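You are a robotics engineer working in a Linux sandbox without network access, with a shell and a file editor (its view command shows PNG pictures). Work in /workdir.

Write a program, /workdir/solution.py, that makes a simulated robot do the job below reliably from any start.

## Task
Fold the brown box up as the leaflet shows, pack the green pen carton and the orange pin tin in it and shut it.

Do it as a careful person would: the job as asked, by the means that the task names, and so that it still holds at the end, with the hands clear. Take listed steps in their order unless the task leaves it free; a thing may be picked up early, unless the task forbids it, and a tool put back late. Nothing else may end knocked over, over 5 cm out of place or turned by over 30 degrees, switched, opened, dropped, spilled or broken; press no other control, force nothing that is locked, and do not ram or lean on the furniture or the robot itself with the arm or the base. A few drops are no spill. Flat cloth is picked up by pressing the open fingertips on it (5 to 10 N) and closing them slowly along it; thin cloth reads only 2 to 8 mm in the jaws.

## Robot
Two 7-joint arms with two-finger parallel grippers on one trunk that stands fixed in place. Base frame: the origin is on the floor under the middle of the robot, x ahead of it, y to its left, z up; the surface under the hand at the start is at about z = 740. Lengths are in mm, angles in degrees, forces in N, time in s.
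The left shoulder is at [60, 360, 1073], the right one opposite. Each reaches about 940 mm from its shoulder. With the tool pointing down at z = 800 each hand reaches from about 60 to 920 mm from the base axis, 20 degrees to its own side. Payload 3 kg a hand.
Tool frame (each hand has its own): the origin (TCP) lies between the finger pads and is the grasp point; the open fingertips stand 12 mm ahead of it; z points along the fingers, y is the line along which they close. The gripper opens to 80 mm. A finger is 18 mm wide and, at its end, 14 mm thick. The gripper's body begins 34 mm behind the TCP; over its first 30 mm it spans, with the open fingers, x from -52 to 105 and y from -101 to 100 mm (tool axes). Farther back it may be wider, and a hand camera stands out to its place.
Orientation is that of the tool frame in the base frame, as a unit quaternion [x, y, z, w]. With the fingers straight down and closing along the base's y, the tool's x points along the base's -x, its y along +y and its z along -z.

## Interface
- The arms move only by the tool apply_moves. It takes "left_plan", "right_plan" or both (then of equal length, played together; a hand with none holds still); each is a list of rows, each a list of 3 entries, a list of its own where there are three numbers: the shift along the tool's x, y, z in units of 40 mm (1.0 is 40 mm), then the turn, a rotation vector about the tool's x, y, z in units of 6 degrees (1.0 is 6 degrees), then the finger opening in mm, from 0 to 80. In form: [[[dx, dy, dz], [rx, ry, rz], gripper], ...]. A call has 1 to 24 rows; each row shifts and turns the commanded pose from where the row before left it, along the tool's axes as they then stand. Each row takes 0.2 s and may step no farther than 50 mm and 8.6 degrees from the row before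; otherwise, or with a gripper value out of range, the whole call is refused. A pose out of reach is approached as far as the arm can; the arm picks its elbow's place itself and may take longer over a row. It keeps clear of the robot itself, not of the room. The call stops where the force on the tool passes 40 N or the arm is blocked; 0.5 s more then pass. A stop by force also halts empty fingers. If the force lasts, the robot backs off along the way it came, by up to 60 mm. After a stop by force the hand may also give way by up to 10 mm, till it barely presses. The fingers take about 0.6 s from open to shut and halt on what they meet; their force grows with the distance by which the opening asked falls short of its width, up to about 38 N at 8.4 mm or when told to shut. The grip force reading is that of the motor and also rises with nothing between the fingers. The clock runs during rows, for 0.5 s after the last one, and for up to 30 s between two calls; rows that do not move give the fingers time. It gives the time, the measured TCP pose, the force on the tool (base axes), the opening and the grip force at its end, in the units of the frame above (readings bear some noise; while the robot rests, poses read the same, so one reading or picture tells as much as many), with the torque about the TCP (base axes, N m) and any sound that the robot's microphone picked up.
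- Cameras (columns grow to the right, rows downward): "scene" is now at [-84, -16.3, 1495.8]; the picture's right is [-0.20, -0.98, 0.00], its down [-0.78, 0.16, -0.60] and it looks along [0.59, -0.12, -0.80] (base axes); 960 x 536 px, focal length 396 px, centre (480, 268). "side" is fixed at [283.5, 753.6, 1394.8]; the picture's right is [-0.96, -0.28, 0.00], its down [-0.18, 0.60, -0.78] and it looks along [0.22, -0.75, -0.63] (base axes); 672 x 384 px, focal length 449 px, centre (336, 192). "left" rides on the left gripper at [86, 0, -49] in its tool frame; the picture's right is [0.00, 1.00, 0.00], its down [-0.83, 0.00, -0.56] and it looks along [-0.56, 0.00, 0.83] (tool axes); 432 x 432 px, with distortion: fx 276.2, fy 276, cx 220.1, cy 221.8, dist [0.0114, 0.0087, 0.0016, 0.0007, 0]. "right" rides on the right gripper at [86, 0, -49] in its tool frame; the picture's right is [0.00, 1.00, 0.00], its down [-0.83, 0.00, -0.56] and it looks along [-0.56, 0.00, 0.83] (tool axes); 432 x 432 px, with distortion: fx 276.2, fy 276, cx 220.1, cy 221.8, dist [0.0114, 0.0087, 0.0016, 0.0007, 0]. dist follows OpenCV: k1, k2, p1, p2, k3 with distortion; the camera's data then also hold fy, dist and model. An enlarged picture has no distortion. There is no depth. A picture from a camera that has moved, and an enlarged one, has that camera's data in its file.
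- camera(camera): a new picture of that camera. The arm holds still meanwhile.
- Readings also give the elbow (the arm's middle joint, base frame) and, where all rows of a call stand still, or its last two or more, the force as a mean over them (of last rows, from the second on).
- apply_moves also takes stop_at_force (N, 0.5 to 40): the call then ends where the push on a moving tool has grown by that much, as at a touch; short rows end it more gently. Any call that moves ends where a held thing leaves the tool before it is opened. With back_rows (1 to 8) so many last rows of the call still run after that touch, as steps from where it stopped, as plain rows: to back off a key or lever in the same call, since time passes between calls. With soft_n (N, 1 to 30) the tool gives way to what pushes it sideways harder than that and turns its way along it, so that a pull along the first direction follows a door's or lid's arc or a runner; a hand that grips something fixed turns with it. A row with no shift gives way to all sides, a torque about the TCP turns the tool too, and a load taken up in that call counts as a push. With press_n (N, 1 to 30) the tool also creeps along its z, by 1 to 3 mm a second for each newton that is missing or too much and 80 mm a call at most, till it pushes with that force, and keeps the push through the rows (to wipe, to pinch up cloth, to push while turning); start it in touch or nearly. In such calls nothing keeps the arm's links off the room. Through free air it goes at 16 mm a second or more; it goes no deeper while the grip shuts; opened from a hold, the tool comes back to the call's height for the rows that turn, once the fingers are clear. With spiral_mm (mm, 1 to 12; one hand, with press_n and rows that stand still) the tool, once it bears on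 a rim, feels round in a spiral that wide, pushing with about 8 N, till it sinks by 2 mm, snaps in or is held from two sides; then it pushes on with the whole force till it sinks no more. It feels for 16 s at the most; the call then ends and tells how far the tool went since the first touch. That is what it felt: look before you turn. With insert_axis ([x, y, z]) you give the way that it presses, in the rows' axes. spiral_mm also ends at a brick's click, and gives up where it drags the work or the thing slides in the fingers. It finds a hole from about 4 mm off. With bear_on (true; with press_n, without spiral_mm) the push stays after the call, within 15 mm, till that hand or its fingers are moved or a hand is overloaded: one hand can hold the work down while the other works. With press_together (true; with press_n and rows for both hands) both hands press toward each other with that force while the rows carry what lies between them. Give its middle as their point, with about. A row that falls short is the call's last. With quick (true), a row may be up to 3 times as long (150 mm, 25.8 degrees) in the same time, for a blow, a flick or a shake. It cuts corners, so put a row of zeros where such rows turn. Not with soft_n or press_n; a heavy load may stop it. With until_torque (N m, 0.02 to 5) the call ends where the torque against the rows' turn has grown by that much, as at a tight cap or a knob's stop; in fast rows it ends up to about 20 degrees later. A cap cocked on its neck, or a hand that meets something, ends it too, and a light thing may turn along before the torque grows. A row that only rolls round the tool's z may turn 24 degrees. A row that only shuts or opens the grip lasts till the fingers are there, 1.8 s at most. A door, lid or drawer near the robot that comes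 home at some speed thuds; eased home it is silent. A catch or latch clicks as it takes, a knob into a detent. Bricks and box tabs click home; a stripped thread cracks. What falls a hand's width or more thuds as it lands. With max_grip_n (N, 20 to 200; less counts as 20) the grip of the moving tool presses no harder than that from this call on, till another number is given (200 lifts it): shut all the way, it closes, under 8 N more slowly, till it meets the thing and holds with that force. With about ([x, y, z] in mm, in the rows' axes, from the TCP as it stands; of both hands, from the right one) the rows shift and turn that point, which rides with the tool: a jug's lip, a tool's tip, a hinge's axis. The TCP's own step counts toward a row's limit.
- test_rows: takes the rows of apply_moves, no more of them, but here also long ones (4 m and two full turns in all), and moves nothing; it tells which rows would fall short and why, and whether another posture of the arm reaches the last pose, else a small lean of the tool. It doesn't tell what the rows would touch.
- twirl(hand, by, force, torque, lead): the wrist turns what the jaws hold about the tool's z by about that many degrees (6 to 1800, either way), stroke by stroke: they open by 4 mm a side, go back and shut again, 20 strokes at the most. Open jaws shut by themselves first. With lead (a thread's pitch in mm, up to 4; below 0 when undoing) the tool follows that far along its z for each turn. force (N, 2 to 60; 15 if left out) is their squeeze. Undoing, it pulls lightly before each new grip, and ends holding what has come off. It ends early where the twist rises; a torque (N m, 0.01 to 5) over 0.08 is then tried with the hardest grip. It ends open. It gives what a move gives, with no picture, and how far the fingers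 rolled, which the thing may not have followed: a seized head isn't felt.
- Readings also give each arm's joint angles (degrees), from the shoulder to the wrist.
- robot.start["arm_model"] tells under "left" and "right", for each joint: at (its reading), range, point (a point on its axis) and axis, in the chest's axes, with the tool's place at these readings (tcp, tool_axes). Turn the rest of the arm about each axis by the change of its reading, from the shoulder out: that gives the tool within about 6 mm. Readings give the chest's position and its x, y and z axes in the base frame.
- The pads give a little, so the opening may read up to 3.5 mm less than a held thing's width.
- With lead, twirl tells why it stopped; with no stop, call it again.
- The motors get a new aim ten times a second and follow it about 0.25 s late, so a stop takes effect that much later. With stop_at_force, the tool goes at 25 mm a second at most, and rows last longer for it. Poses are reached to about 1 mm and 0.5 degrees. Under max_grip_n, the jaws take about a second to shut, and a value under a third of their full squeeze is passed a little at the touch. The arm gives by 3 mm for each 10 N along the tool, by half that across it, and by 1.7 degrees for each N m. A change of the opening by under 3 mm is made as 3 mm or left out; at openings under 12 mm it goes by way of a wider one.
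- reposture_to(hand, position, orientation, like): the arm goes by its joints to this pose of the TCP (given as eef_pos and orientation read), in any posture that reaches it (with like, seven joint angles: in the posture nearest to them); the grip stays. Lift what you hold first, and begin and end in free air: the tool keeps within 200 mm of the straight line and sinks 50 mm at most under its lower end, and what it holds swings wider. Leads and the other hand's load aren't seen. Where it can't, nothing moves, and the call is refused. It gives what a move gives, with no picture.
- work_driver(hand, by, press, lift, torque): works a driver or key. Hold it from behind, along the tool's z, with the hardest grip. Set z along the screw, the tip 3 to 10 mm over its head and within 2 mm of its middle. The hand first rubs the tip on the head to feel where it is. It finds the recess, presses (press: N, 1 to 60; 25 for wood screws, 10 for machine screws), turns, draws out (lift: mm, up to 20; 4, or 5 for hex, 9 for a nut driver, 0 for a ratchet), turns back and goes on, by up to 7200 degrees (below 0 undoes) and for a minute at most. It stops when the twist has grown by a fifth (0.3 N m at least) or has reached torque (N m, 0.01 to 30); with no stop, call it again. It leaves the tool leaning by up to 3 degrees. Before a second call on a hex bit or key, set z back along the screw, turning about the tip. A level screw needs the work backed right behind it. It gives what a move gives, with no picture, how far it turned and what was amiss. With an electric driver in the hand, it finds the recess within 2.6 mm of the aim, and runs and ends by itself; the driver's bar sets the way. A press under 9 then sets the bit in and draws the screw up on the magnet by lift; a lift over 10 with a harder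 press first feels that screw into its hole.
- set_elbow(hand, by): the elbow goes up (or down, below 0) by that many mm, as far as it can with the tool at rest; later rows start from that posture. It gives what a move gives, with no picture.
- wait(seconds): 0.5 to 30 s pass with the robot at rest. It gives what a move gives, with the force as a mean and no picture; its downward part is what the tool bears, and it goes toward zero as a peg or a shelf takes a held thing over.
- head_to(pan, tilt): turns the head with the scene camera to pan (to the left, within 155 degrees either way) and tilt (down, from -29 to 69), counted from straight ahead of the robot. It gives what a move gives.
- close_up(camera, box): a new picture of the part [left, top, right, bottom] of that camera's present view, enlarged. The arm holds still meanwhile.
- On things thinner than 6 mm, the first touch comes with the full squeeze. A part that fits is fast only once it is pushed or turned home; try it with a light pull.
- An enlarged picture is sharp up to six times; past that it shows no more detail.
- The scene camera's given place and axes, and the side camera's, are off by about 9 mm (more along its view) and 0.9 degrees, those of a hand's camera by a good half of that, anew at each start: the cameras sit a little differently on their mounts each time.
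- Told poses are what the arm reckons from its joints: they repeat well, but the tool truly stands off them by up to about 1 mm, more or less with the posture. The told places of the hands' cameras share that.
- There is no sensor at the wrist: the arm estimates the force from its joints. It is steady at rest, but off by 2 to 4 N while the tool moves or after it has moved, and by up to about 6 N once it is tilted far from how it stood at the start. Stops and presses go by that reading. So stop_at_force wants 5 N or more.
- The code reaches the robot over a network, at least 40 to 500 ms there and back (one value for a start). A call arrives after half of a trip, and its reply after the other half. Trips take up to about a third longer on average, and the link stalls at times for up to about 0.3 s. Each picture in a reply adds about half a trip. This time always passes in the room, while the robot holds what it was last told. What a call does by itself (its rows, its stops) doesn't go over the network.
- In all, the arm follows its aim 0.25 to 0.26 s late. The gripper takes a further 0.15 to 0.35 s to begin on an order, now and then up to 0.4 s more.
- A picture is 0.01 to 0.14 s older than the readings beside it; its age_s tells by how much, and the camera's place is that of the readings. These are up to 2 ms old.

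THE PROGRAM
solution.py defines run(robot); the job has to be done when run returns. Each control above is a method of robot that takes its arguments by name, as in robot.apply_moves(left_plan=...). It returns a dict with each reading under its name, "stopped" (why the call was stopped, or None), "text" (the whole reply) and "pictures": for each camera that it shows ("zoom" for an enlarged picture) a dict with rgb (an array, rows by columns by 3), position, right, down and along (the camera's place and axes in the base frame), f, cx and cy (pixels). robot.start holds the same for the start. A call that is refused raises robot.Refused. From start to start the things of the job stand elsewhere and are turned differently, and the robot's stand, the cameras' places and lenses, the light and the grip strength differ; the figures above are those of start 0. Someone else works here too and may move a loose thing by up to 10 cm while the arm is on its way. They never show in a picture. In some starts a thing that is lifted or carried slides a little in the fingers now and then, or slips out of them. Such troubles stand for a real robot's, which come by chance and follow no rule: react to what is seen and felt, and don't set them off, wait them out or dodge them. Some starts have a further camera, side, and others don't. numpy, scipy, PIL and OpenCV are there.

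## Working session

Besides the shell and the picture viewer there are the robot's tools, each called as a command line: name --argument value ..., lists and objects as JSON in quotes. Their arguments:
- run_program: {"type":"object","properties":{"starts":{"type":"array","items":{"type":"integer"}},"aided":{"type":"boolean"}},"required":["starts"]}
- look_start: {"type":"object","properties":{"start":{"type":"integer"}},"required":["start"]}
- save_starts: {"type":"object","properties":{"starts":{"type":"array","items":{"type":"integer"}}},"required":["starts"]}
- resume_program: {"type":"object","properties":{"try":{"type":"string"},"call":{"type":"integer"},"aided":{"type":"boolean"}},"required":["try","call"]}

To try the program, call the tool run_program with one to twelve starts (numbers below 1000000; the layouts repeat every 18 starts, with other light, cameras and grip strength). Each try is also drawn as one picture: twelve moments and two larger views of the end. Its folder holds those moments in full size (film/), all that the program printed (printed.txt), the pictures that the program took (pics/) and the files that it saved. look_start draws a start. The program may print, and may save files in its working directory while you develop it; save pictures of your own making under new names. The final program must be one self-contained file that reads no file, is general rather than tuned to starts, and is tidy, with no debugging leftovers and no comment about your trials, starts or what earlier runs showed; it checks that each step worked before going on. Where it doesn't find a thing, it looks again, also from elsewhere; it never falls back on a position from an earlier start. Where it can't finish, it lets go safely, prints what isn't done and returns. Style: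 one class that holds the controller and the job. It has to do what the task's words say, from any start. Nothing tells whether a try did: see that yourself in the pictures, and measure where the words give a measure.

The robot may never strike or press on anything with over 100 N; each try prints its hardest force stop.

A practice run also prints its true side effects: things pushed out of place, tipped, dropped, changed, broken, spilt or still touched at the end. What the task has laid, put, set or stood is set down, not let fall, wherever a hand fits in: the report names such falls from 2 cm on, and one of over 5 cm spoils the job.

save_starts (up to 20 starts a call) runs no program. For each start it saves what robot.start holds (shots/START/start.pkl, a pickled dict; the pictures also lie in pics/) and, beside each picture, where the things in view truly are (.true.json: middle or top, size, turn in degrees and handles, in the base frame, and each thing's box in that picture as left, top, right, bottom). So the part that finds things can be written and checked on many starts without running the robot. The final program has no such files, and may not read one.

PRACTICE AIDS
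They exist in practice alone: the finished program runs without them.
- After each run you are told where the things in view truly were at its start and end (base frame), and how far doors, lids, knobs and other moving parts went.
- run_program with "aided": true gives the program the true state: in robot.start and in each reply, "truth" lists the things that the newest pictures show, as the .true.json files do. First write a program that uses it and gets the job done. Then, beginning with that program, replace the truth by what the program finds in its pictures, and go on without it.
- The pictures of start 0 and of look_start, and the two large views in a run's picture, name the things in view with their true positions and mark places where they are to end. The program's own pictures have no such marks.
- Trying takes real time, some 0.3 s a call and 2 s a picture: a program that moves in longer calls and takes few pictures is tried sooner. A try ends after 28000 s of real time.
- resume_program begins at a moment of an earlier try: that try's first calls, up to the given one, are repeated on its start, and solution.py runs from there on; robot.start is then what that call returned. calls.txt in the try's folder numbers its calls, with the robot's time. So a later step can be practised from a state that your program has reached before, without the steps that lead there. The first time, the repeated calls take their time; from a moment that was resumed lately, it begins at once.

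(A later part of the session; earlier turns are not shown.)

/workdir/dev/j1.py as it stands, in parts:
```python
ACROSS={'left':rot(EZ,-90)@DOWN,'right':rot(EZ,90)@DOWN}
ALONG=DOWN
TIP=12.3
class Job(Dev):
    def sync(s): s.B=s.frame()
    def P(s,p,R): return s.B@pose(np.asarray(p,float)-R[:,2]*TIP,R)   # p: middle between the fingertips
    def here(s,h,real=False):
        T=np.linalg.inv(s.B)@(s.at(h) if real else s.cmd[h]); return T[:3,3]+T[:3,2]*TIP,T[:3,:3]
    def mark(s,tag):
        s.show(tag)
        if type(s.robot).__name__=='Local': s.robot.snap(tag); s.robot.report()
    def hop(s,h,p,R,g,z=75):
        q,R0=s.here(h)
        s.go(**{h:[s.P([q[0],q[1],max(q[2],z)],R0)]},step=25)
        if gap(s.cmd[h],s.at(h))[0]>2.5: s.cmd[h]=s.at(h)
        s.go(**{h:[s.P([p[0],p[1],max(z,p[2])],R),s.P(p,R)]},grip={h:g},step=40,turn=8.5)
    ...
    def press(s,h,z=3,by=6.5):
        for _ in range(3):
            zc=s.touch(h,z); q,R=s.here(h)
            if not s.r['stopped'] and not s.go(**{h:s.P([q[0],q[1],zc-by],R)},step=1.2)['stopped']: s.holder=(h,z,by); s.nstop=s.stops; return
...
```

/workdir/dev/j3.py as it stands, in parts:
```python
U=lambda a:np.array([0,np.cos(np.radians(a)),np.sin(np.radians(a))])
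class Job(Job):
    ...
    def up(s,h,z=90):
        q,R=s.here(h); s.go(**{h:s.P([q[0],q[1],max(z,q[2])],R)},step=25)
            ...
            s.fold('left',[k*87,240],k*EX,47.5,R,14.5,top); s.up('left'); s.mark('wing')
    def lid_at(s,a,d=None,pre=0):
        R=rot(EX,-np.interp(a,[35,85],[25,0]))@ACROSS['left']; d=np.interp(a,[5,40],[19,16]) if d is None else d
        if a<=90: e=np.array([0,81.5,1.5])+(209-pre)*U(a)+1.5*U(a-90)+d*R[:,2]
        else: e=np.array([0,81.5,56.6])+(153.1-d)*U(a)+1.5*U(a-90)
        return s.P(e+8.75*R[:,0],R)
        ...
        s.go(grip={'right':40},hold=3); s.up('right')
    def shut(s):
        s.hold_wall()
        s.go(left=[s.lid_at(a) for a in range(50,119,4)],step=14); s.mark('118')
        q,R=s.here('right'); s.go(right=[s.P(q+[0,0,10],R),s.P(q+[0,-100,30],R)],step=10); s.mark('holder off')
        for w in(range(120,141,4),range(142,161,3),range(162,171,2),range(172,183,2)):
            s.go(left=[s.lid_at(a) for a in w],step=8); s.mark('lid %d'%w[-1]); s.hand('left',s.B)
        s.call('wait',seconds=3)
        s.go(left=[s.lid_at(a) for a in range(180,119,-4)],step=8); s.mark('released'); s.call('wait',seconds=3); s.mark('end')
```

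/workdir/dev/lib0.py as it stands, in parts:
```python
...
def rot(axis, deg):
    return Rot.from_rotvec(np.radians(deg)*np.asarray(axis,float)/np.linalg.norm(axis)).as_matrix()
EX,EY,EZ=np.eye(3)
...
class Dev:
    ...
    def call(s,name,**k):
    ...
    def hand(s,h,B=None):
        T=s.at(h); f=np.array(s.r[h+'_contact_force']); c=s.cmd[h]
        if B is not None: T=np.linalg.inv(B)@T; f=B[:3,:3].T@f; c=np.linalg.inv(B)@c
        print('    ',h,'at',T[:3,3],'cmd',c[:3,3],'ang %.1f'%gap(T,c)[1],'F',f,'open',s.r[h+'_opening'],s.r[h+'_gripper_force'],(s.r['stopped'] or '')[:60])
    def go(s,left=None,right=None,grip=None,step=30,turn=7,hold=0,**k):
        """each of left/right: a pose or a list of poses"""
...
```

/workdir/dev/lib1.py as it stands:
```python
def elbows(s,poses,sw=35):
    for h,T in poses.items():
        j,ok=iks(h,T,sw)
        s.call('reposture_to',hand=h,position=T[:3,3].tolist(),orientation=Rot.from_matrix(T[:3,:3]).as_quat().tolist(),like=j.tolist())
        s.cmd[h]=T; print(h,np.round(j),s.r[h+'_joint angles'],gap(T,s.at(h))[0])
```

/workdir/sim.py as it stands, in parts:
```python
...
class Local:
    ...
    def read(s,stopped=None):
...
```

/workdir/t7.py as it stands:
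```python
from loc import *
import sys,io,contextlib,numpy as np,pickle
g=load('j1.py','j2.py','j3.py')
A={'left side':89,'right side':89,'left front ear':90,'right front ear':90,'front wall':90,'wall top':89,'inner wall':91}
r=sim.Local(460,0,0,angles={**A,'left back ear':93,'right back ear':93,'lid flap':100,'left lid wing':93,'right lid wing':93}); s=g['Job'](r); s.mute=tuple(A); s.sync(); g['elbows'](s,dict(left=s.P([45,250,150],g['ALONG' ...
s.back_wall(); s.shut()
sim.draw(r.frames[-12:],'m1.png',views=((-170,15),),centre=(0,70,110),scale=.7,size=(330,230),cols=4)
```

resume_program --try "043_start9" --call 133 --aided true

```text
start 9: the program ran to its end; ended at 484 s after 101 calls; force stops 1, the hardest at 40 N; side effects: sbox lid is still touched; picture: runs/044_start9/film.png
truly, at the start (base frame, mm): brown box middle [372.0, 118.0, 741.0], turned 0.0 degrees; green pen carton middle [333.0, -199.0, 749.0], turned -70.0 degrees; brown box inside top [372.0, 120.0, 743.0], turned 0.0 degrees; orange pin tin middle [494.0, -201.0, 749.0], turned 127.0 degrees; brown box right back ear middle [491.0, 226.0, 741.0], turned to 0.0 degrees (shut 90.0, open 0.0); brown box right lid wing middle [480.0, 335.0, 741.0], turned to 0.0 degrees (shut 90.0, open 0.0); brown box right side middle [491.0, 119.0, 741.0], turned to 0.0 degrees (shut 90.0, open 0.0); brown box back wall middle [372.0, 228.0, 741.0], turned to -0.0 degrees (shut 90.0, open 0.0); brown box lid middle [371.0, 332.0, 741.0], turned to 0.0 degrees (shut 90.0, open 0.0); brown box inner wall middle [372.0, -52.0, 741.0], turned to -0.0 degrees (shut 90.0, open 0.0); brown box right front ear middle [491.0, 11.0, 741.0], turned to -0.0 degrees (shut 90.0, open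 0.0); brown box wall top middle [372.0, -22.0, 741.0], turned to -0.0 degrees (shut 90.0, open 0.0); brown box front wall middle [372.0, 9.0, 741.0], turned to -0.0 degrees (shut 90.0, open 0.0); brown box lid flap middle [371.0, 431.0, 741.0], turned to 0.0 degrees (shut 90.0, open 0.0); box leaflet middle [820.0, 38.0, 873.0], turned -81.0 degrees; brown box left back ear middle [253.0, 226.0, 741.0], turned to 0.0 degrees (shut 90.0, open 0.0)
truly, at the end (base frame, mm): brown box middle [458.0, 1.0, 742.0], turned -2.0 degrees; green pen carton middle [333.0, -199.0, 749.0], turned -70.0 degrees; brown box inside top [458.0, 3.0, 743.0], turned -2.0 degrees; orange pin tin middle [494.0, -201.0, 749.0], turned 127.0 degrees; brown box back wall middle [462.0, 110.0, 741.0], turned to -0.1 degrees (shut 90.0, open 0.0); brown box lid middle [465.0, 214.0, 741.0], turned to 0.1 degrees (shut 90.0, open 0.0); brown box right lid wing middle [550.0, 215.0, 763.0], turned to 96.6 degrees (shut 90.0, open 0.0); brown box left back ear middle [398.0, 79.0, 769.0], turned to 94.5 degrees (shut 90.0, open 0.0); brown box right back ear middle [522.0, 75.0, 769.0], turned to 94.5 degrees (shut 90.0, open 0.0); brown box left lid wing middle [381.0, 221.0, 763.0], turned to 97.2 degrees (shut 90.0, open 0.0); brown box lid flap middle [468.0, 286.0, 764.0], turned to 101.0 degrees (shut 90.0, open 0.0); brown box left side middle [366.0, 4.0, 769.0], turned to 89.6 degrees (shut 90.0, open 0.0); brown box right side middle [549.0, -2.0, 769.0], turned to 90.9 degrees (shut 90.0, open 0.0); brown box inner wall middle [455.0, -73.0, 770.0], turned to 94.1 degrees (shut 90.0, open 0.0); brown box wall top middle [455.0, -77.0, 797.0], turned to 85.1 degrees (shut 90.0, open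 0.0); brown box front wall middle [455.0, -81.0, 769.0], turned to 89.5 degrees (shut 90.0, open 0.0)
truly, parts that move: brown box right back ear turns from 90 (shut) to 0 (open) degrees: 0 at the start, -0.6 to 161.8 on the way, 94.5 at the end; brown box right lid wing turns from 90 (shut) to 0 (open) degrees: 0 at the start, 0 to 163.5 on the way, 96.6 at the end; brown box right side turns from 90 (shut) to 0 (open) degrees: 0 at the start, 0 to 91.1 on the way, 90.9 at the end; brown box back wall turns from 90 (shut) to 0 (open) degrees: -0 at the start, -0.1 to 0.1 on the way, -0.1 at the end; brown box lid turns from 90 (shut) to 0 (open) degrees: 0 at the start, 0 to 0.1 on the way, 0.1 at the end; brown box inner wall turns from 90 (shut) to 0 (open) degrees: -0 at the start, -0 to 103.7 on the way, 94.1 at the end; brown box right front ear turns from 90 (shut) to 0 (open) degrees: -0 at the start, -0 to -0 on the way, -0 at the end; brown box wall top turns from 90 (shut) to 0 (open) degrees: -0 at the start, -0 to 85.4 on the way, 85.1 at the end
left [-116.   36.  106.  159.  -53.   46.   36.] [-115.9, 36.9, 105.6, 159.3, -53.3, 46.4, 36.1] 0.7615773105863625
#7 t=284.9 dragged 460,0 0.0 0 LBE=-8
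#16 t=302.3 ear half 460,1 0.0 0 LBE=96
#17 t=306.4 ear round 460,1 0.0 0 LBE=125
#20 t=314.2 ear over 460,1 0.0 0 LBE=162
#23 t=318.2 ear 460,1 0.0 0 LBE=95
#26 t=324.0 ear half 460,1 0.0 0 LBE=95 RBE=95
#27 t=328.1 ear round 460,1 0.0 0 LBE=95 RBE=123
#30 t=335.8 ear over 460,1 0.0 0 LBE=95 RBE=162
#33 t=340.1 ear 460,1 0.0 0 LBE=95 RBE=95
   z 0.6 lag 5.7 over 7.9 kept 5.3#44 t=361.9  461,-1 0.0 0 LBE=95 LF=35 RBE=95
     left at [ -0.1 265.   20.9] cmd [  0.  265.4  21.1] ang 0.2 F [ 0.6 -0.3  2.7] open 49.5 0.0 
#52 t=382.4 over 461,1 0.0 0 LBE=95 LF=171 RBE=95
#54 t=386.4 flap 461,1 0.0 0 LBE=95 LF=101 RBE=95
   z 0.1 lag 5.3 over 12.2 kept 4.5#63 t=403.3  460,-1 -2.0 0 LBE=95 LLW=34 LF=101 RBE=95
  STOP#68 stopped in row 5 (left hand): the force  [[0.0, 1.0, 0.0], [-0.0, 1.0, 1.0]]
     left at [-150.8  231.7   12.7] cmd [-150.8  231.7   12.7] ang 0.0 F [0.4 1.4 0.5] open 0.5 0.0 stopped in row 5 (left hand): the force on the tool passed i
   z 0.1 lag 4.4 over 12.4 kept 2.4#76 t=426.4  460,0 -3.0 0 LBE=95 LLW=50 LF=101 RBE=94
     left at [-68.4 239.5  24.6] cmd [-67.6 240.   24.4] ang 0.2 F [-1.6  2.1  2.4] open 0.0 0.0 
#82 t=443.3 over 460,0 -3.0 0 LBE=95 LLW=164 LF=101 RBE=94
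#84 t=447.6 wing 459,0 -3.0 0 LBE=95 LLW=97 LF=101 RBE=94
   z 0.3 lag 4.8 over 13.5 kept 4.4#93 t=464.2  457,1 -2.0 0 LBE=95 LLW=97 LF=101 RBE=94 RLW=39
     left at [ 67.5 239.5  25. ] cmd [ 67.6 240.   24.4] ang 0.3 F [2.  0.2 3.2] open 0.0 0.0 
#99 t=480.4 over 458,1 -2.0 0 LBE=94 LLW=97 LF=101 RBE=94 RLW=164
#101 t=484.3 wing 458,1 -2.0 0 LBE=94 LLW=97 LF=101 RBE=94 RLW=97
#101 t=484.3 7 done 458,1 -2.0 0 LBE=94 LLW=97 LF=101 RBE=94 RLW=97
```

```bash
cd /workdir; tail -3 runs/044_start9/calls.txt; sed -n '195,204p' runs/044_start9/calls.txt | cut -c1-200; ls runs/044_start9/film
```

```text
232 480.4 s wait
233 482.9 s apply_moves
234 484.3 s apply_moves
195 399.6 s apply_moves
196 403.3 s apply_moves
197 405.1 s apply_moves
198 406.1 s apply_moves
199 407.2 s apply_moves
200 409.4 s apply_moves
201 411.1 s apply_moves
202 412.2 s apply_moves
203 413.4 s apply_moves
204 415.5 s apply_moves
00_247s.png
01_260s.png
02_275s.png
03_306s.png
04_324s.png
05_341s.png
06_362s.png
07_382s.png
08_403s.png
09_451s.png
10_480s.png
11_484s.png
```

View /workdir/runs/044_start9/film.png

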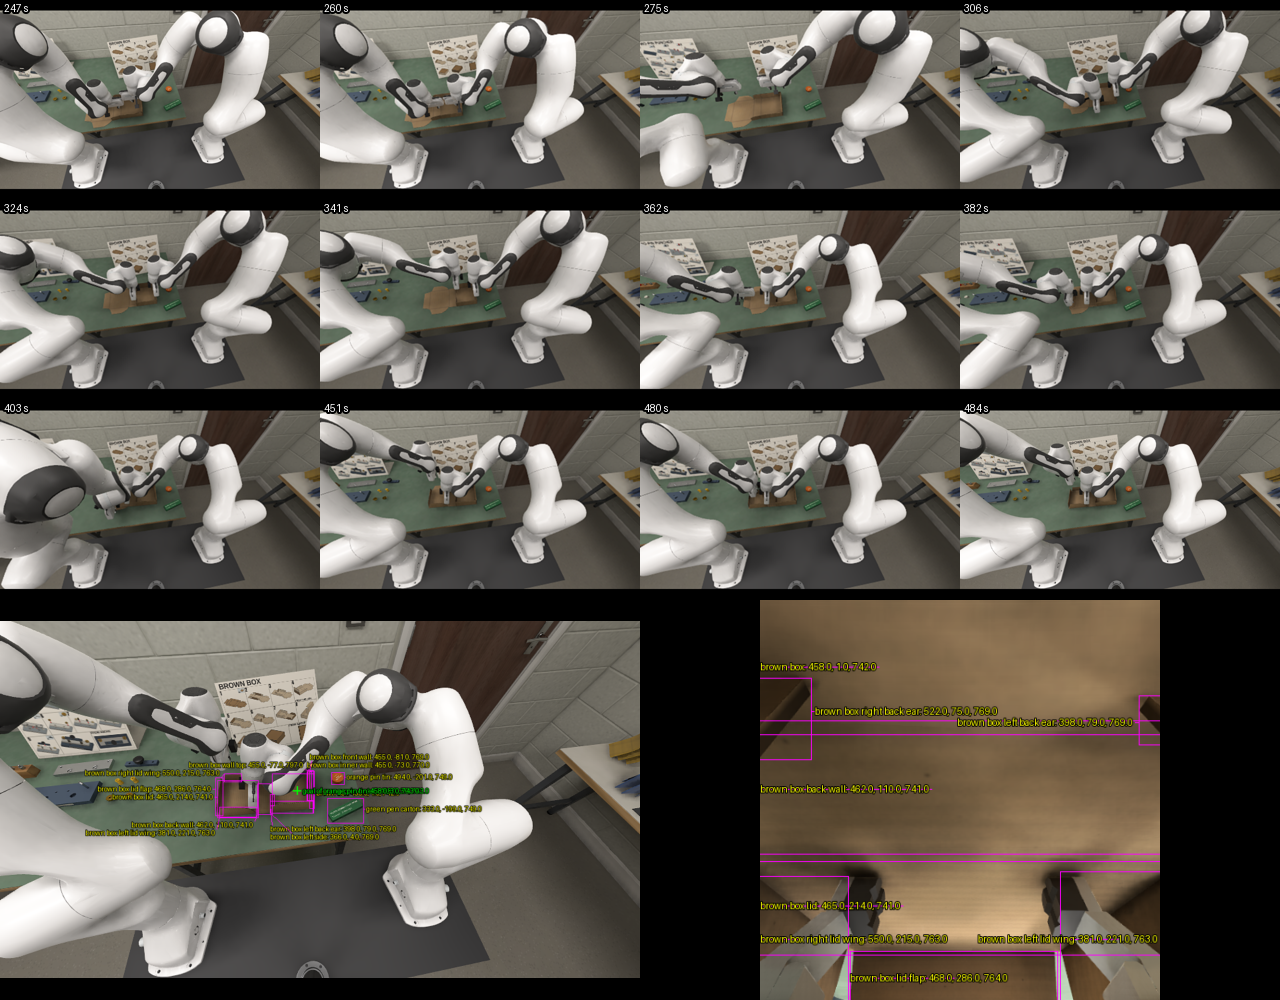

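```bash
cd /workdir; python3 - <<'EOF'
t=open('dev/j3.py').read()
a=t.index("    def lid_at(s"); b=t.index("    def shut(s):")
t=t[:a]+'''    def lid_at(s,a,d=17,out=0):
        R=rot(EX,-np.interp(a,[30,85],[32,0]))@ACROSS['left']
        if a<=90: e=np.array([0,81.5,1.5])+209*U(a)+d*R[:,2]
        else: e=np.array([0,81.5,56.6])+(153.1-d)*U(a)+1.5*U(a-90)
        return s.P(e+8.75*R[:,0]+out*EY,R)
    def back_wall(s,top=45):
        s.hop('right',[0,-78,20],ALONG,40,z=90); s.go(grip={'right':0},hold=4); s.sync(); s.hop('left',[0,289.7,90],ALONG,60)
        def at(a): return s.P(np.array([0,81.5,1.5])+(208.2+min(a/4,3.5))*U(a)+20*U(100+a),rot(EX,a+10)@ALONG)
        s.go(left=at(0),step=12); s.go(grip={'left':0},hold=4); s.hand('left',s.B)
        s.go(left=[at(a) for a in range(0,top+1,3)],step=12); s.call('wait',seconds=5); s.mark('bw lifted'); s.hand('left',s.B); print(s.r['left_joint angles'])
        s.go(left=[at(a) for a in range(top,17,-3)],step=12); s.go(grip={'left':60},hold=3)
        q,R=s.here('left'); s.go(left=s.P(q-R[:,2]*50,R)); s.mark('let go')
        T=np.linalg.inv(s.B)@s.lid_at(8,out=35); s.hop('left',T[:3,3]+T[:3,2]*TIP,T[:3,:3],50,z=130); s.go(left=s.lid_at(8),step=8); s.mark('under')
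        s.go(left=[s.lid_at(a) for a in range(10,41,3)],step=20); s.mark('40')
        s.go(left=[s.lid_at(a) for a in range(45,110,4)],step=20); s.call('wait',seconds=3); s.mark('bw up')
        s.go(left=[s.lid_at(a) for a in range(105,39,-5)],step=20); s.mark('bw rest')
        s.go(grip={'right':40},hold=3); s.up('right')
'''+t[b:]
t=t.replace("range(50,119,4)","range(46,119,4)")
open('dev/j3.py','w').write(t)
EOF
time python3 t7.py | tail -24
cat > dev/r8.py <<'EOF'
def run(robot):
    s=Job(robot); s.mute=('left front ear','right front ear','front wall','wall top','inner wall','left side','right side'); s.sync()
    s.up('right'); s.back_wall(); s.shut()
EOF
./mk.sh dev/lib0.py dev/kin.py dev/lib1.py dev/j1.py dev/j2.py dev/j3.py dev/r8.py
```

```text
      touches {}  clear -5 m7 m7
     left at [  0.  204.9 169.3] cmd [  0.  204.7 169.7] ang 0.0 F [ 0.   0.4 -1. ] open 2.7 12.0 
[-19.0, 29.9, 60.3, 126.5, -57.0, 96.8, 74.0]
#14 t=30.8 let go 460,1 0 0 BW=8 LBE=91 LLW=91 LF=99 RBE=91 RLW=91
      touches {}  clear -5 m7 m7
#17 t=37.3 under 460,1 0 0 BW=8 LBE=91 LLW=91 LF=99 RBE=91 RLW=91
#18 t=40.2 40 460,0 0 1 BW=29 LBE=91 LLW=91 L=13 LF=99 RBE=91 RLW=91
      touches {'left/shankp x lid flap': 0.4, 'left/shankm x lid flap': 0.4}  clear 206 fin h2
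#20 t=47.3 bw up 460,0 0 0 BW=84 LBE=91 LLW=91 L=26 LF=99 RBE=91 RLW=91
#21 t=50.8 bw rest 460,1 0 0 BW=39 LBE=91 LLW=91 L=8 LF=99 RBE=91 RLW=91
#29 t=68.8 118 460,0 0 0 BW=87 LBE=91 LLW=91 L=31 LF=99 RBE=91 RLW=91
      touches {'lid flap x right/blk': 3.9}  clear 7 blk m7
#30 t=71.9 holder off 460,0 0 0 BW=87 LBE=91 LLW=91 L=31 LF=99 RBE=91 RLW=91
      touches {'lid flap x right/blk': 0.4}  clear 7 blk m7
#31 t=74.8 lid 140 460,0 0 0 BW=89 LBE=91 LLW=91 L=51 LF=99 RBE=91 RLW=91
     left at [  0.  -13.1 158.2] cmd [  0.  -13.  157.5] ang 0.0 F [0.  0.  1.8] open 50.0 0.0 
#32 t=76.9 lid 160 460,0 0 0 BW=89 LBE=91 LLW=91 L=71 LF=99 RBE=91 RLW=91
     left at [  0.  -37.2 117.4] cmd [  0.  -37.1 116.9] ang 0.0 F [ 0.  -0.3  1.5] open 50.0 0.0 
#33 t=78.6 lid 170 460,0 0 0 BW=89 LBE=91 LLW=91 L=81 LF=99 RBE=91 RLW=91
     left at [  0.  -43.6  94.6] cmd [  0.  -43.5  94. ] ang 0.0 F [ 0.  -0.3  1.4] open 50.0 0.0 
#34 t=80.5 lid 182 460,0 0 0 BW=89 LBE=91 LLW=91 L=93 LF=99 RBE=91 RLW=91
     left at [  0.  -46.2  66.4] cmd [  0.  -45.8  65.6] ang 0.0 F [ 0.  -1.   1.9] open 50.0 0.0 
#37 t=91.1 released 460,-7 0 0 BW=75 LBE=90 LLW=91 L=47 LF=98 RBE=90 RLW=91
#38 t=94.1 end 460,-7 0 0 BW=75 LBE=90 LLW=91 L=47 LF=98 RBE=90 RLW=91
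real	0m16.019s
user	0m15.650s
sys	0m0.182s
```

```bash
cd /workdir; sed -i 's/def back_wall(s,top=45)/def back_wall(s,top=39)/' dev/j3.py; ./mk.sh dev/lib0.py dev/kin.py dev/lib1.py dev/j1.py dev/j2.py dev/j3.py dev/r8.py
```

```text
(no output)
```

resume_program --try "044_start9" --call 234 --aided true

```text
start 9: the program ran to its end; ended at 577 s after 36 calls; force stops 4, the hardest at 54 N; side effects: sbox lid is still touched; sbox flap is still touched; picture: runs/045_start9/film.png
truly, at the start (base frame, mm): brown box middle [372.0, 118.0, 741.0], turned 0.0 degrees; green pen carton middle [333.0, -199.0, 749.0], turned -70.0 degrees; brown box inside top [372.0, 120.0, 743.0], turned 0.0 degrees; orange pin tin middle [494.0, -201.0, 749.0], turned 127.0 degrees; brown box right back ear middle [491.0, 226.0, 741.0], turned to 0.0 degrees (shut 90.0, open 0.0); brown box right lid wing middle [480.0, 335.0, 741.0], turned to 0.0 degrees (shut 90.0, open 0.0); brown box right side middle [491.0, 119.0, 741.0], turned to 0.0 degrees (shut 90.0, open 0.0); brown box back wall middle [372.0, 228.0, 741.0], turned to -0.0 degrees (shut 90.0, open 0.0); brown box lid middle [371.0, 332.0, 741.0], turned to 0.0 degrees (shut 90.0, open 0.0); brown box inner wall middle [372.0, -52.0, 741.0], turned to -0.0 degrees (shut 90.0, open 0.0); brown box right front ear middle [491.0, 11.0, 741.0], turned to -0.0 degrees (shut 90.0, open 0.0); brown box wall top middle [372.0, -22.0, 741.0], turned to -0.0 degrees (shut 90.0, open 0.0); brown box front wall middle [372.0, 9.0, 741.0], turned to -0.0 degrees (shut 90.0, open 0.0); brown box lid flap middle [371.0, 431.0, 741.0], turned to 0.0 degrees (shut 90.0, open 0.0); box leaflet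 middle [820.0, 38.0, 873.0], turned -81.0 degrees; brown box left back ear middle [253.0, 226.0, 741.0], turned to 0.0 degrees (shut 90.0, open 0.0)
truly, at the end (base frame, mm): brown box middle [453.0, -135.0, 742.0], turned -2.0 degrees; green pen carton middle [330.0, -200.0, 749.0], turned -72.0 degrees; brown box inside top [454.0, -134.0, 743.0], turned -2.0 degrees; orange pin tin middle [493.0, -247.0, 749.0], turned 130.0 degrees; brown box lid middle [456.0, -64.0, 872.0], turned to 15.5 degrees (shut 90.0, open 0.0); brown box wall top middle [451.0, -214.0, 797.0], turned to 85.4 degrees (shut 90.0, open 0.0); brown box inner wall middle [451.0, -210.0, 770.0], turned to 93.8 degrees (shut 90.0, open 0.0); brown box front wall middle [451.0, -217.0, 769.0], turned to 89.5 degrees (shut 90.0, open 0.0); brown box lid flap middle [455.0, -78.0, 924.0], turned to 172.0 degrees (shut 90.0, open 0.0); brown box back wall middle [456.0, -52.0, 769.0], turned to 85.5 degrees (shut 90.0, open 0.0); brown box right lid wing middle [540.0, -89.0, 871.0], turned to 96.3 degrees (shut 90.0, open 0.0); brown box left lid wing middle [371.0, -83.0, 871.0], turned to 97.2 degrees (shut 90.0, open 0.0); brown box right back ear middle [518.0, -62.0, 769.0], turned to 94.6 degrees (shut 90.0, open 0.0); brown box left back ear middle [393.0, -58.0, 770.0], turned to 94.8 degrees (shut 90.0, open 0.0); brown box left side middle [362.0, -133.0, 769.0], turned to 89.0 degrees (shut 90.0, open 0.0); brown box right side middle [544.0, -138.0, 769.0], turned to 90.9 degrees (shut 90.0, open 0.0)
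truly, parts that move: brown box right back ear turns from 90 (shut) to 0 (open) degrees: 0 at the start, -0.6 to 161.7 on the way, 94.6 at the end; brown box right lid wing turns from 90 (shut) to 0 (open) degrees: 0 at the start, 0 to 163.4 on the way, 96.3 at the end; brown box right side turns from 90 (shut) to 0 (open) degrees: 0 at the start, 0 to 91.4 on the way, 90.9 at the end; brown box back wall turns from 90 (shut) to 0 (open) degrees: -0 at the start, -0.1 to 90.6 on the way, 85.5 at the end; brown box lid turns from 90 (shut) to 0 (open) degrees: 0 at the start, -1.9 to 27.5 on the way, 15.5 at the end; brown box inner wall turns from 90 (shut) to 0 (open) degrees: -0 at the start, -0 to 97.4 on the way, 93.8 at the end; brown box right front ear turns from 90 (shut) to 0 (open) degrees: -0 at the start, -0 to -0 on the way, -0 at the end; brown box wall top turns from 90 (shut) to 0 (open) degrees: -0 at the start, -0 to 85.5 on the way, 85.4 at the end
     left at [  0.6 284.6  33.5] cmd [  0.  284.1  33.3] ang 0.1 F [ 0.4  0.1 -0.3] open 2.8 24.8 
#10 t=510.9 bw lifted 458,2 -2.0 2 BW=26 LBE=94 LLW=97 L=12 LF=98 RBE=94 RLW=96
     left at [  0.3 222.5 155.7] cmd [  0.  221.6 155.9] ang 0.2 F [-1.2  1.1 -1.5] open 2.8 24.8 
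[10.2, 14.0, 24.2, 133.2, -47.0, 74.5, 63.3]
#13 t=516.5 let go 457,1 -2.0 0 BW=6 LBE=94 LLW=97 L=-2 LF=100 RBE=94 RLW=96
#16 t=523.3 under 458,-1 -2.0 0 BW=7 LBE=94 LLW=97 L=-2 LF=100 RBE=94 RLW=96
#17 t=526.2 40 458,1 -2.0 0 BW=31 LBE=94 LLW=97 L=12 LF=100 RBE=94 RLW=96
#19 t=534.1 bw up 458,1 -2.0 1 BW=91 LBE=94 LLW=97 L=18 LF=100 RBE=94 RLW=96
#20 t=537.6 bw rest 458,1 -2.0 0 BW=40 LBE=94 LLW=97 L=5 LF=100 RBE=94 RLW=96
#28 t=556.6 118 458,1 -2.0 0 BW=91 LBE=94 LLW=97 L=28 LF=100 RBE=94 RLW=96
#29 t=559.7 holder off 454,-92 -2.0 0 BW=72 LBE=94 LLW=97 L=14 LF=100 RBE=94 RLW=96
#30 t=562.7 lid 140 453,-94 -2.0 0 BW=83 LBE=94 LLW=97 L=18 LF=112 RBE=94 RLW=96
     left at [ -0.4 -13.2 157.8] cmd [  0.  -13.  157.5] ang 0.3 F [0.4 1.4 4.5] open 49.5 0.0 
#31 t=564.8 lid 160 451,-120 -2.0 0 BW=88 LBE=94 LLW=97 L=12 LF=170 RBE=94 RLW=96
     left at [ -0.5 -37.  118.5] cmd [  0.  -37.1 116.9] ang 0.3 F [0.8 3.7 7.4] open 49.5 0.1 
  STOP#32 stopped in row 5 (left hand): the force  [[0.0, 0.0, 0.0], [-2.0, 0.0, 1.0]]
#32 t=566.6 lid 170 452,-125 -2.0 0 BW=88 LBE=95 LLW=97 L=14 LF=172 RBE=95 RLW=96
     left at [  1.3 -41.7 115.2] cmd [  1.3 -41.7 115.2] ang 0.0 F [0.4 0.2 0.3] open 49.5 0.1 stopped in row 5 (left hand): the force on the tool passed i
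  STOP#33 stopped in row 5 (left hand): the force  [[0.0, 2.0, 3.0], [-1.0, -0.0, -1.0]]
#33 t=568.2 lid 182 453,-130 -2.0 0 BW=87 LBE=95 LLW=97 L=15 LF=172 RBE=95 RLW=96
     left at [  3.9 -44.5 112.8] cmd [  3.9 -44.5 112.8] ang 0.0 F [0.4 1.8 2.6] open 49.5 0.1 stopped in row 5 (left hand): the force on the tool passed i
  STOP#35 stopped in row 5 (left hand): the force  [[-0.0, 0.0, 1.0], [1.0, 0.0, 1.0]]
#35 t=573.5 released 453,-134 -2.0 0 BW=86 LBE=95 LLW=97 L=15 LF=172 RBE=95 RLW=96
#36 t=577.2 end 453,-135 -2.0 0 BW=86 LBE=95 LLW=97 L=16 LF=172 RBE=95 RLW=96
```

```bash
cd /workdir; sed -n '253,258p' runs/045_start9/calls.txt; python3 - <<'EOF'
t=open('dev/j3.py').read()
b=t.index("    def shut(s):")
t=t[:b]+'''    def shut(s):
        R=rot(EX,38)@ACROSS['right']; p=np.array([0,-79,58.3])-8.75*R[:,0]
        s.hop('right',p+[0,0,8],R,60,z=100); s.press('right',p[2],5)
        s.go(left=[s.lid_at(a) for a in range(42,130,4)],step=14); s.mark('126')
        s.go(left=[s.lid_at(a) for a in range(130,156,3)],step=10); s.mark('154'); s.hand('left',s.B)
        q,R=s.here('right'); s.go(right=[s.P(q+[0,0,8],R),s.P(q+[0,-60,30],R)],step=10); s.mark('holder off')
        for w in(range(156,165,2),range(166,173,2),range(174,183,2)):
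            s.go(left=[s.lid_at(a) for a in w],step=8); s.mark('lid %d'%w[-1]); s.hand('left',s.B)
        s.call('wait',seconds=3)
        s.go(left=[s.lid_at(a) for a in range(180,149,-3)],step=8); s.mark('released'); s.call('wait',seconds=3); s.mark('end')
'''
open('dev/j3.py','w').write(t)
EOF
python3 t7.py | tail -14
cat > dev/r8.py <<'EOF'
def run(robot):
    s=Job(robot); s.mute=('left front ear','right front ear','front wall','wall top','inner wall','left side','right side'); s.sync()
    s.shut()
EOF
./mk.sh dev/lib0.py dev/kin.py dev/lib1.py dev/j1.py dev/j2.py dev/j3.py dev/r8.py
```

```text
253 534.1 s wait
254 537.6 s apply_moves
255 539.5 s apply_moves
256 540.9 s apply_moves
257 541.9 s apply_moves
258 545.0 s apply_moves
#29 t=68.6 126 460,0 0 0 BW=86 LBE=91 LLW=91 L=41 LF=99 RBE=91 RLW=91
#30 t=71.1 154 460,0 0 0 BW=87 LBE=91 LLW=91 L=67 LF=99 RBE=91 RLW=91
      touches {}  clear 7 blk blk
     left at [  0.  -31.4 130.5] cmd [  0.  -31.4 129.9] ang 0.0 F [0.  0.  1.5] open 50.0 0.0 
#31 t=73.4 holder off 460,0 0 0 BW=87 LBE=91 LLW=91 L=67 LF=99 RBE=91 RLW=91
      touches {}  clear 2 blk blk
#32 t=75.1 lid 164 460,0 0 0 BW=88 LBE=90 LLW=91 L=76 LF=99 RBE=90 RLW=91
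     left at [  0.  -40.5 108.5] cmd [  0.  -40.2 107.9] ang 0.0 F [ 0.  -0.9  1.6] open 50.0 0.0 
#33 t=76.6 lid 172 460,1 0 0 BW=88 LBE=90 LLW=91 L=84 LF=99 RBE=90 RLW=91
     left at [  0.  -44.6  89.9] cmd [  0.  -44.3  89.3] ang 0.0 F [ 0.  -0.9  1.5] open 50.0 0.0 
#34 t=78.3 lid 182 460,1 0 0 BW=89 LBE=90 LLW=91 L=93 LF=99 RBE=90 RLW=91
     left at [  0.  -46.2  66.4] cmd [  0.  -45.8  65.6] ang 0.0 F [ 0.  -1.   1.9] open 50.0 0.0 
#36 t=84.2 released 460,-1 0 0 BW=86 LBE=90 LLW=91 L=64 LF=99 RBE=90 RLW=91
#37 t=87.2 end 460,-1 0 0 BW=86 LBE=90 LLW=91 L=64 LF=99 RBE=90 RLW=91
```

```bash
cd /workdir; sed -i 's/np.interp(a,\[30,85\],\[32,0\])/np.interp(a,[30,70],[32,14])/' dev/j3.py; python3 t7.py | tail -18 | cut -c1-120; ./mk.sh dev/lib0.py dev/kin.py dev/lib1.py dev/j1.py dev/j2.py dev/j3.py dev/r8.py
```

```text
[-26.2, 27.3, 62.8, 131.2, -57.2, 88.0, 72.6]
#14 t=30.0 let go 460,1 0 0 BW=4 LBE=91 LLW=91 LF=99 RBE=91 RLW=91
#17 t=36.5 under 460,-4 0 0 BW=5 LBE=91 LLW=91 LF=99 RBE=91 RLW=91
#18 t=39.4 40 460,-1 0 0 BW=27 LBE=91 LLW=91 L=17 LF=99 RBE=91 RLW=91
#20 t=46.5 bw up 460,0 0 0 BW=78 LBE=91 LLW=91 L=35 LF=99 RBE=91 RLW=91
#21 t=50.0 bw rest 460,1 0 0 BW=35 LBE=91 LLW=91 L=13 LF=99 RBE=91 RLW=91
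#29 t=68.6 126 460,0 0 0 BW=86 LBE=91 LLW=91 L=41 LF=99 RBE=91 RLW=91
#30 t=71.1 154 460,0 0 0 BW=87 LBE=91 LLW=91 L=67 LF=99 RBE=91 RLW=91
     left at [  0.  -28.7 128. ] cmd [  0.  -28.7 127.4] ang 0.0 F [ 0.  -0.1  1.5] open 50.0 -0.0 
#31 t=73.4 holder off 460,0 0 0 BW=87 LBE=91 LLW=91 L=67 LF=99 RBE=91 RLW=91
#32 t=75.1 lid 164 460,0 0 0 BW=88 LBE=91 LLW=91 L=76 LF=99 RBE=91 RLW=91
     left at [  0.  -37.8 106. ] cmd [  0.  -37.4 105.4] ang 0.0 F [ 0.  -0.8  1.6] open 50.0 -0.0 
#33 t=76.6 lid 172 460,1 0 0 BW=88 LBE=90 LLW=91 L=84 LF=99 RBE=90 RLW=91
     left at [  0.  -42.   87.5] cmd [  0.  -41.6  86.8] ang 0.0 F [ 0.  -0.9  1.7] open 50.0 -0.0 
#34 t=78.3 lid 182 460,1 0 0 BW=89 LBE=90 LLW=91 L=94 LF=99 RBE=90 RLW=91
     left at [  0.  -43.5  66.1] cmd [  0.  -43.1  63.2] ang 0.0 F [ 0.  -1.   7.6] open 50.0 -0.0 
#36 t=84.2 released 460,-1 0 0 BW=86 LBE=90 LLW=91 L=64 LF=99 RBE=90 RLW=91
#37 t=87.2 end 460,-1 0 0 BW=86 LBE=90 LLW=91 L=64 LF=99 RBE=90 RLW=91
```

resume_program --try "045_start9" --call 256 --aided true

```text
start 9: the program ran to its end; ended at 578 s after 14 calls; force stops 0; side effects: sbox lid is still touched; picture: runs/046_start9/film.png
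truly, at the start (base frame, mm): brown box middle [372.0, 118.0, 741.0], turned 0.0 degrees; green pen carton middle [333.0, -199.0, 749.0], turned -70.0 degrees; brown box inside top [372.0, 120.0, 743.0], turned 0.0 degrees; orange pin tin middle [494.0, -201.0, 749.0], turned 127.0 degrees; brown box right back ear middle [491.0, 226.0, 741.0], turned to 0.0 degrees (shut 90.0, open 0.0); brown box right lid wing middle [480.0, 335.0, 741.0], turned to 0.0 degrees (shut 90.0, open 0.0); brown box right side middle [491.0, 119.0, 741.0], turned to 0.0 degrees (shut 90.0, open 0.0); brown box back wall middle [372.0, 228.0, 741.0], turned to -0.0 degrees (shut 90.0, open 0.0); brown box lid middle [371.0, 332.0, 741.0], turned to 0.0 degrees (shut 90.0, open 0.0); brown box inner wall middle [372.0, -52.0, 741.0], turned to -0.0 degrees (shut 90.0, open 0.0); brown box right front ear middle [491.0, 11.0, 741.0], turned to -0.0 degrees (shut 90.0, open 0.0); brown box wall top middle [372.0, -22.0, 741.0], turned to -0.0 degrees (shut 90.0, open 0.0); brown box front wall middle [372.0, 9.0, 741.0], turned to -0.0 degrees (shut 90.0, open 0.0); brown box lid flap middle [371.0, 431.0, 741.0], turned to 0.0 degrees (shut 90.0, open 0.0); box leaflet middle [820.0, 38.0, 873.0], turned -81.0 degrees; brown box left back ear middle [253.0, 226.0, 741.0], turned to 0.0 degrees (shut 90.0, open 0.0)
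truly, at the end (base frame, mm): brown box middle [458.0, -4.0, 741.0], turned -2.0 degrees; green pen carton middle [333.0, -199.0, 749.0], turned -70.0 degrees; orange pin tin middle [494.0, -201.0, 749.0], turned 127.0 degrees; brown box lid flap middle [457.0, -56.0, 851.0], turned to 100.8 degrees (shut 90.0, open 0.0); brown box lid middle [459.0, 17.0, 835.0], turned to 65.7 degrees (shut 90.0, open 0.0); brown box wall top middle [456.0, -82.0, 797.0], turned to 81.8 degrees (shut 90.0, open 0.0); brown box front wall middle [456.0, -85.0, 769.0], turned to 89.5 degrees (shut 90.0, open 0.0); brown box inner wall middle [456.0, -78.0, 770.0], turned to 97.4 degrees (shut 90.0, open 0.0); brown box left lid wing middle [374.0, 6.0, 818.0], turned to 97.2 degrees (shut 90.0, open 0.0); brown box right lid wing middle [543.0, 1.0, 818.0], turned to 96.3 degrees (shut 90.0, open 0.0); brown box right side middle [549.0, -6.0, 769.0], turned to 91.0 degrees (shut 90.0, open 0.0); brown box left side middle [367.0, -1.0, 769.0], turned to 89.8 degrees (shut 90.0, open 0.0); brown box back wall middle [461.0, 81.0, 769.0], turned to 84.3 degrees (shut 90.0, open 0.0); brown box right back ear middle [522.0, 72.0, 768.0], turned to 91.3 degrees (shut 90.0, open 0.0); brown box left back ear middle [398.0, 76.0, 769.0], turned to 89.9 degrees (shut 90.0, open 0.0); box leaflet middle [824.0, 37.0, 873.0], turned -82.0 degrees
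truly, parts that move: brown box right back ear turns from 90 (shut) to 0 (open) degrees: 0 at the start, 0 to 94.4 on the way, 91.3 at the end; brown box right lid wing turns from 90 (shut) to 0 (open) degrees: 0 at the start, 0 to 96.5 on the way, 96.3 at the end; brown box right side turns from 90 (shut) to 0 (open) degrees: 0 at the start, 0 to 91.1 on the way, 91 at the end; brown box back wall turns from 90 (shut) to 0 (open) degrees: -0 at the start, -0.1 to 90.6 on the way, 84.3 at the end; brown box lid turns from 90 (shut) to 0 (open) degrees: 0 at the start, -1.9 to 92.4 on the way, 65.7 at the end; brown box inner wall turns from 90 (shut) to 0 (open) degrees: -0 at the start, -0 to 97.4 on the way, 97.4 at the end; brown box right front ear turns from 90 (shut) to 0 (open) degrees: -0 at the start, -0 to -0 on the way, -0 at the end; brown box wall top turns from 90 (shut) to 0 (open) degrees: -0 at the start, -0 to 85.1 on the way, 81.8 at the end
#6 t=557.3 126 458,1 -2.0 1 BW=91 LBE=94 LLW=97 L=35 LF=100 RBE=94 RLW=96
#7 t=559.8 154 458,1 -2.0 0 BW=91 LBE=94 LLW=97 L=63 LF=100 RBE=94 RLW=96
     left at [ -0.  -28.4 127.8] cmd [ -0.  -28.7 127.4] ang 0.3 F [0.9 1.  1.5] open 49.5 0.0 
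#8 t=562.1 holder off 458,0 -2.0 0 BW=91 LBE=94 LLW=97 L=63 LF=100 RBE=94 RLW=96
#9 t=563.9 lid 164 458,-1 -2.0 0 BW=91 LBE=94 LLW=97 L=73 LF=100 RBE=94 RLW=96
     left at [  0.2 -37.2 105.9] cmd [ -0.  -37.4 105.4] ang 0.3 F [-0.   0.1  0.6] open 49.5 0.0 
#10 t=565.5 lid 172 458,-1 -2.0 0 BW=91 LBE=94 LLW=97 L=82 LF=100 RBE=94 RLW=96
     left at [  0.4 -41.6  87.3] cmd [ -0.  -41.6  86.8] ang 0.4 F [ 0.5 -1.   1.6] open 49.5 0.0 
#11 t=567.2 lid 182 458,-1 -2.0 0 BW=91 LBE=94 LLW=97 L=92 LF=102 RBE=94 RLW=96
     left at [  0.7 -42.3  66. ] cmd [  0.  -43.1  63.2] ang 0.3 F [-0.6  2.6  6.9] open 49.5 0.1 
#13 t=573.9 released 458,-3 -2.0 0 BW=84 LBE=90 LLW=97 L=66 LF=101 RBE=91 RLW=96
#14 t=577.6 end 458,-4 -2.0 0 BW=84 LBE=90 LLW=97 L=66 LF=101 RBE=91 RLW=96
```

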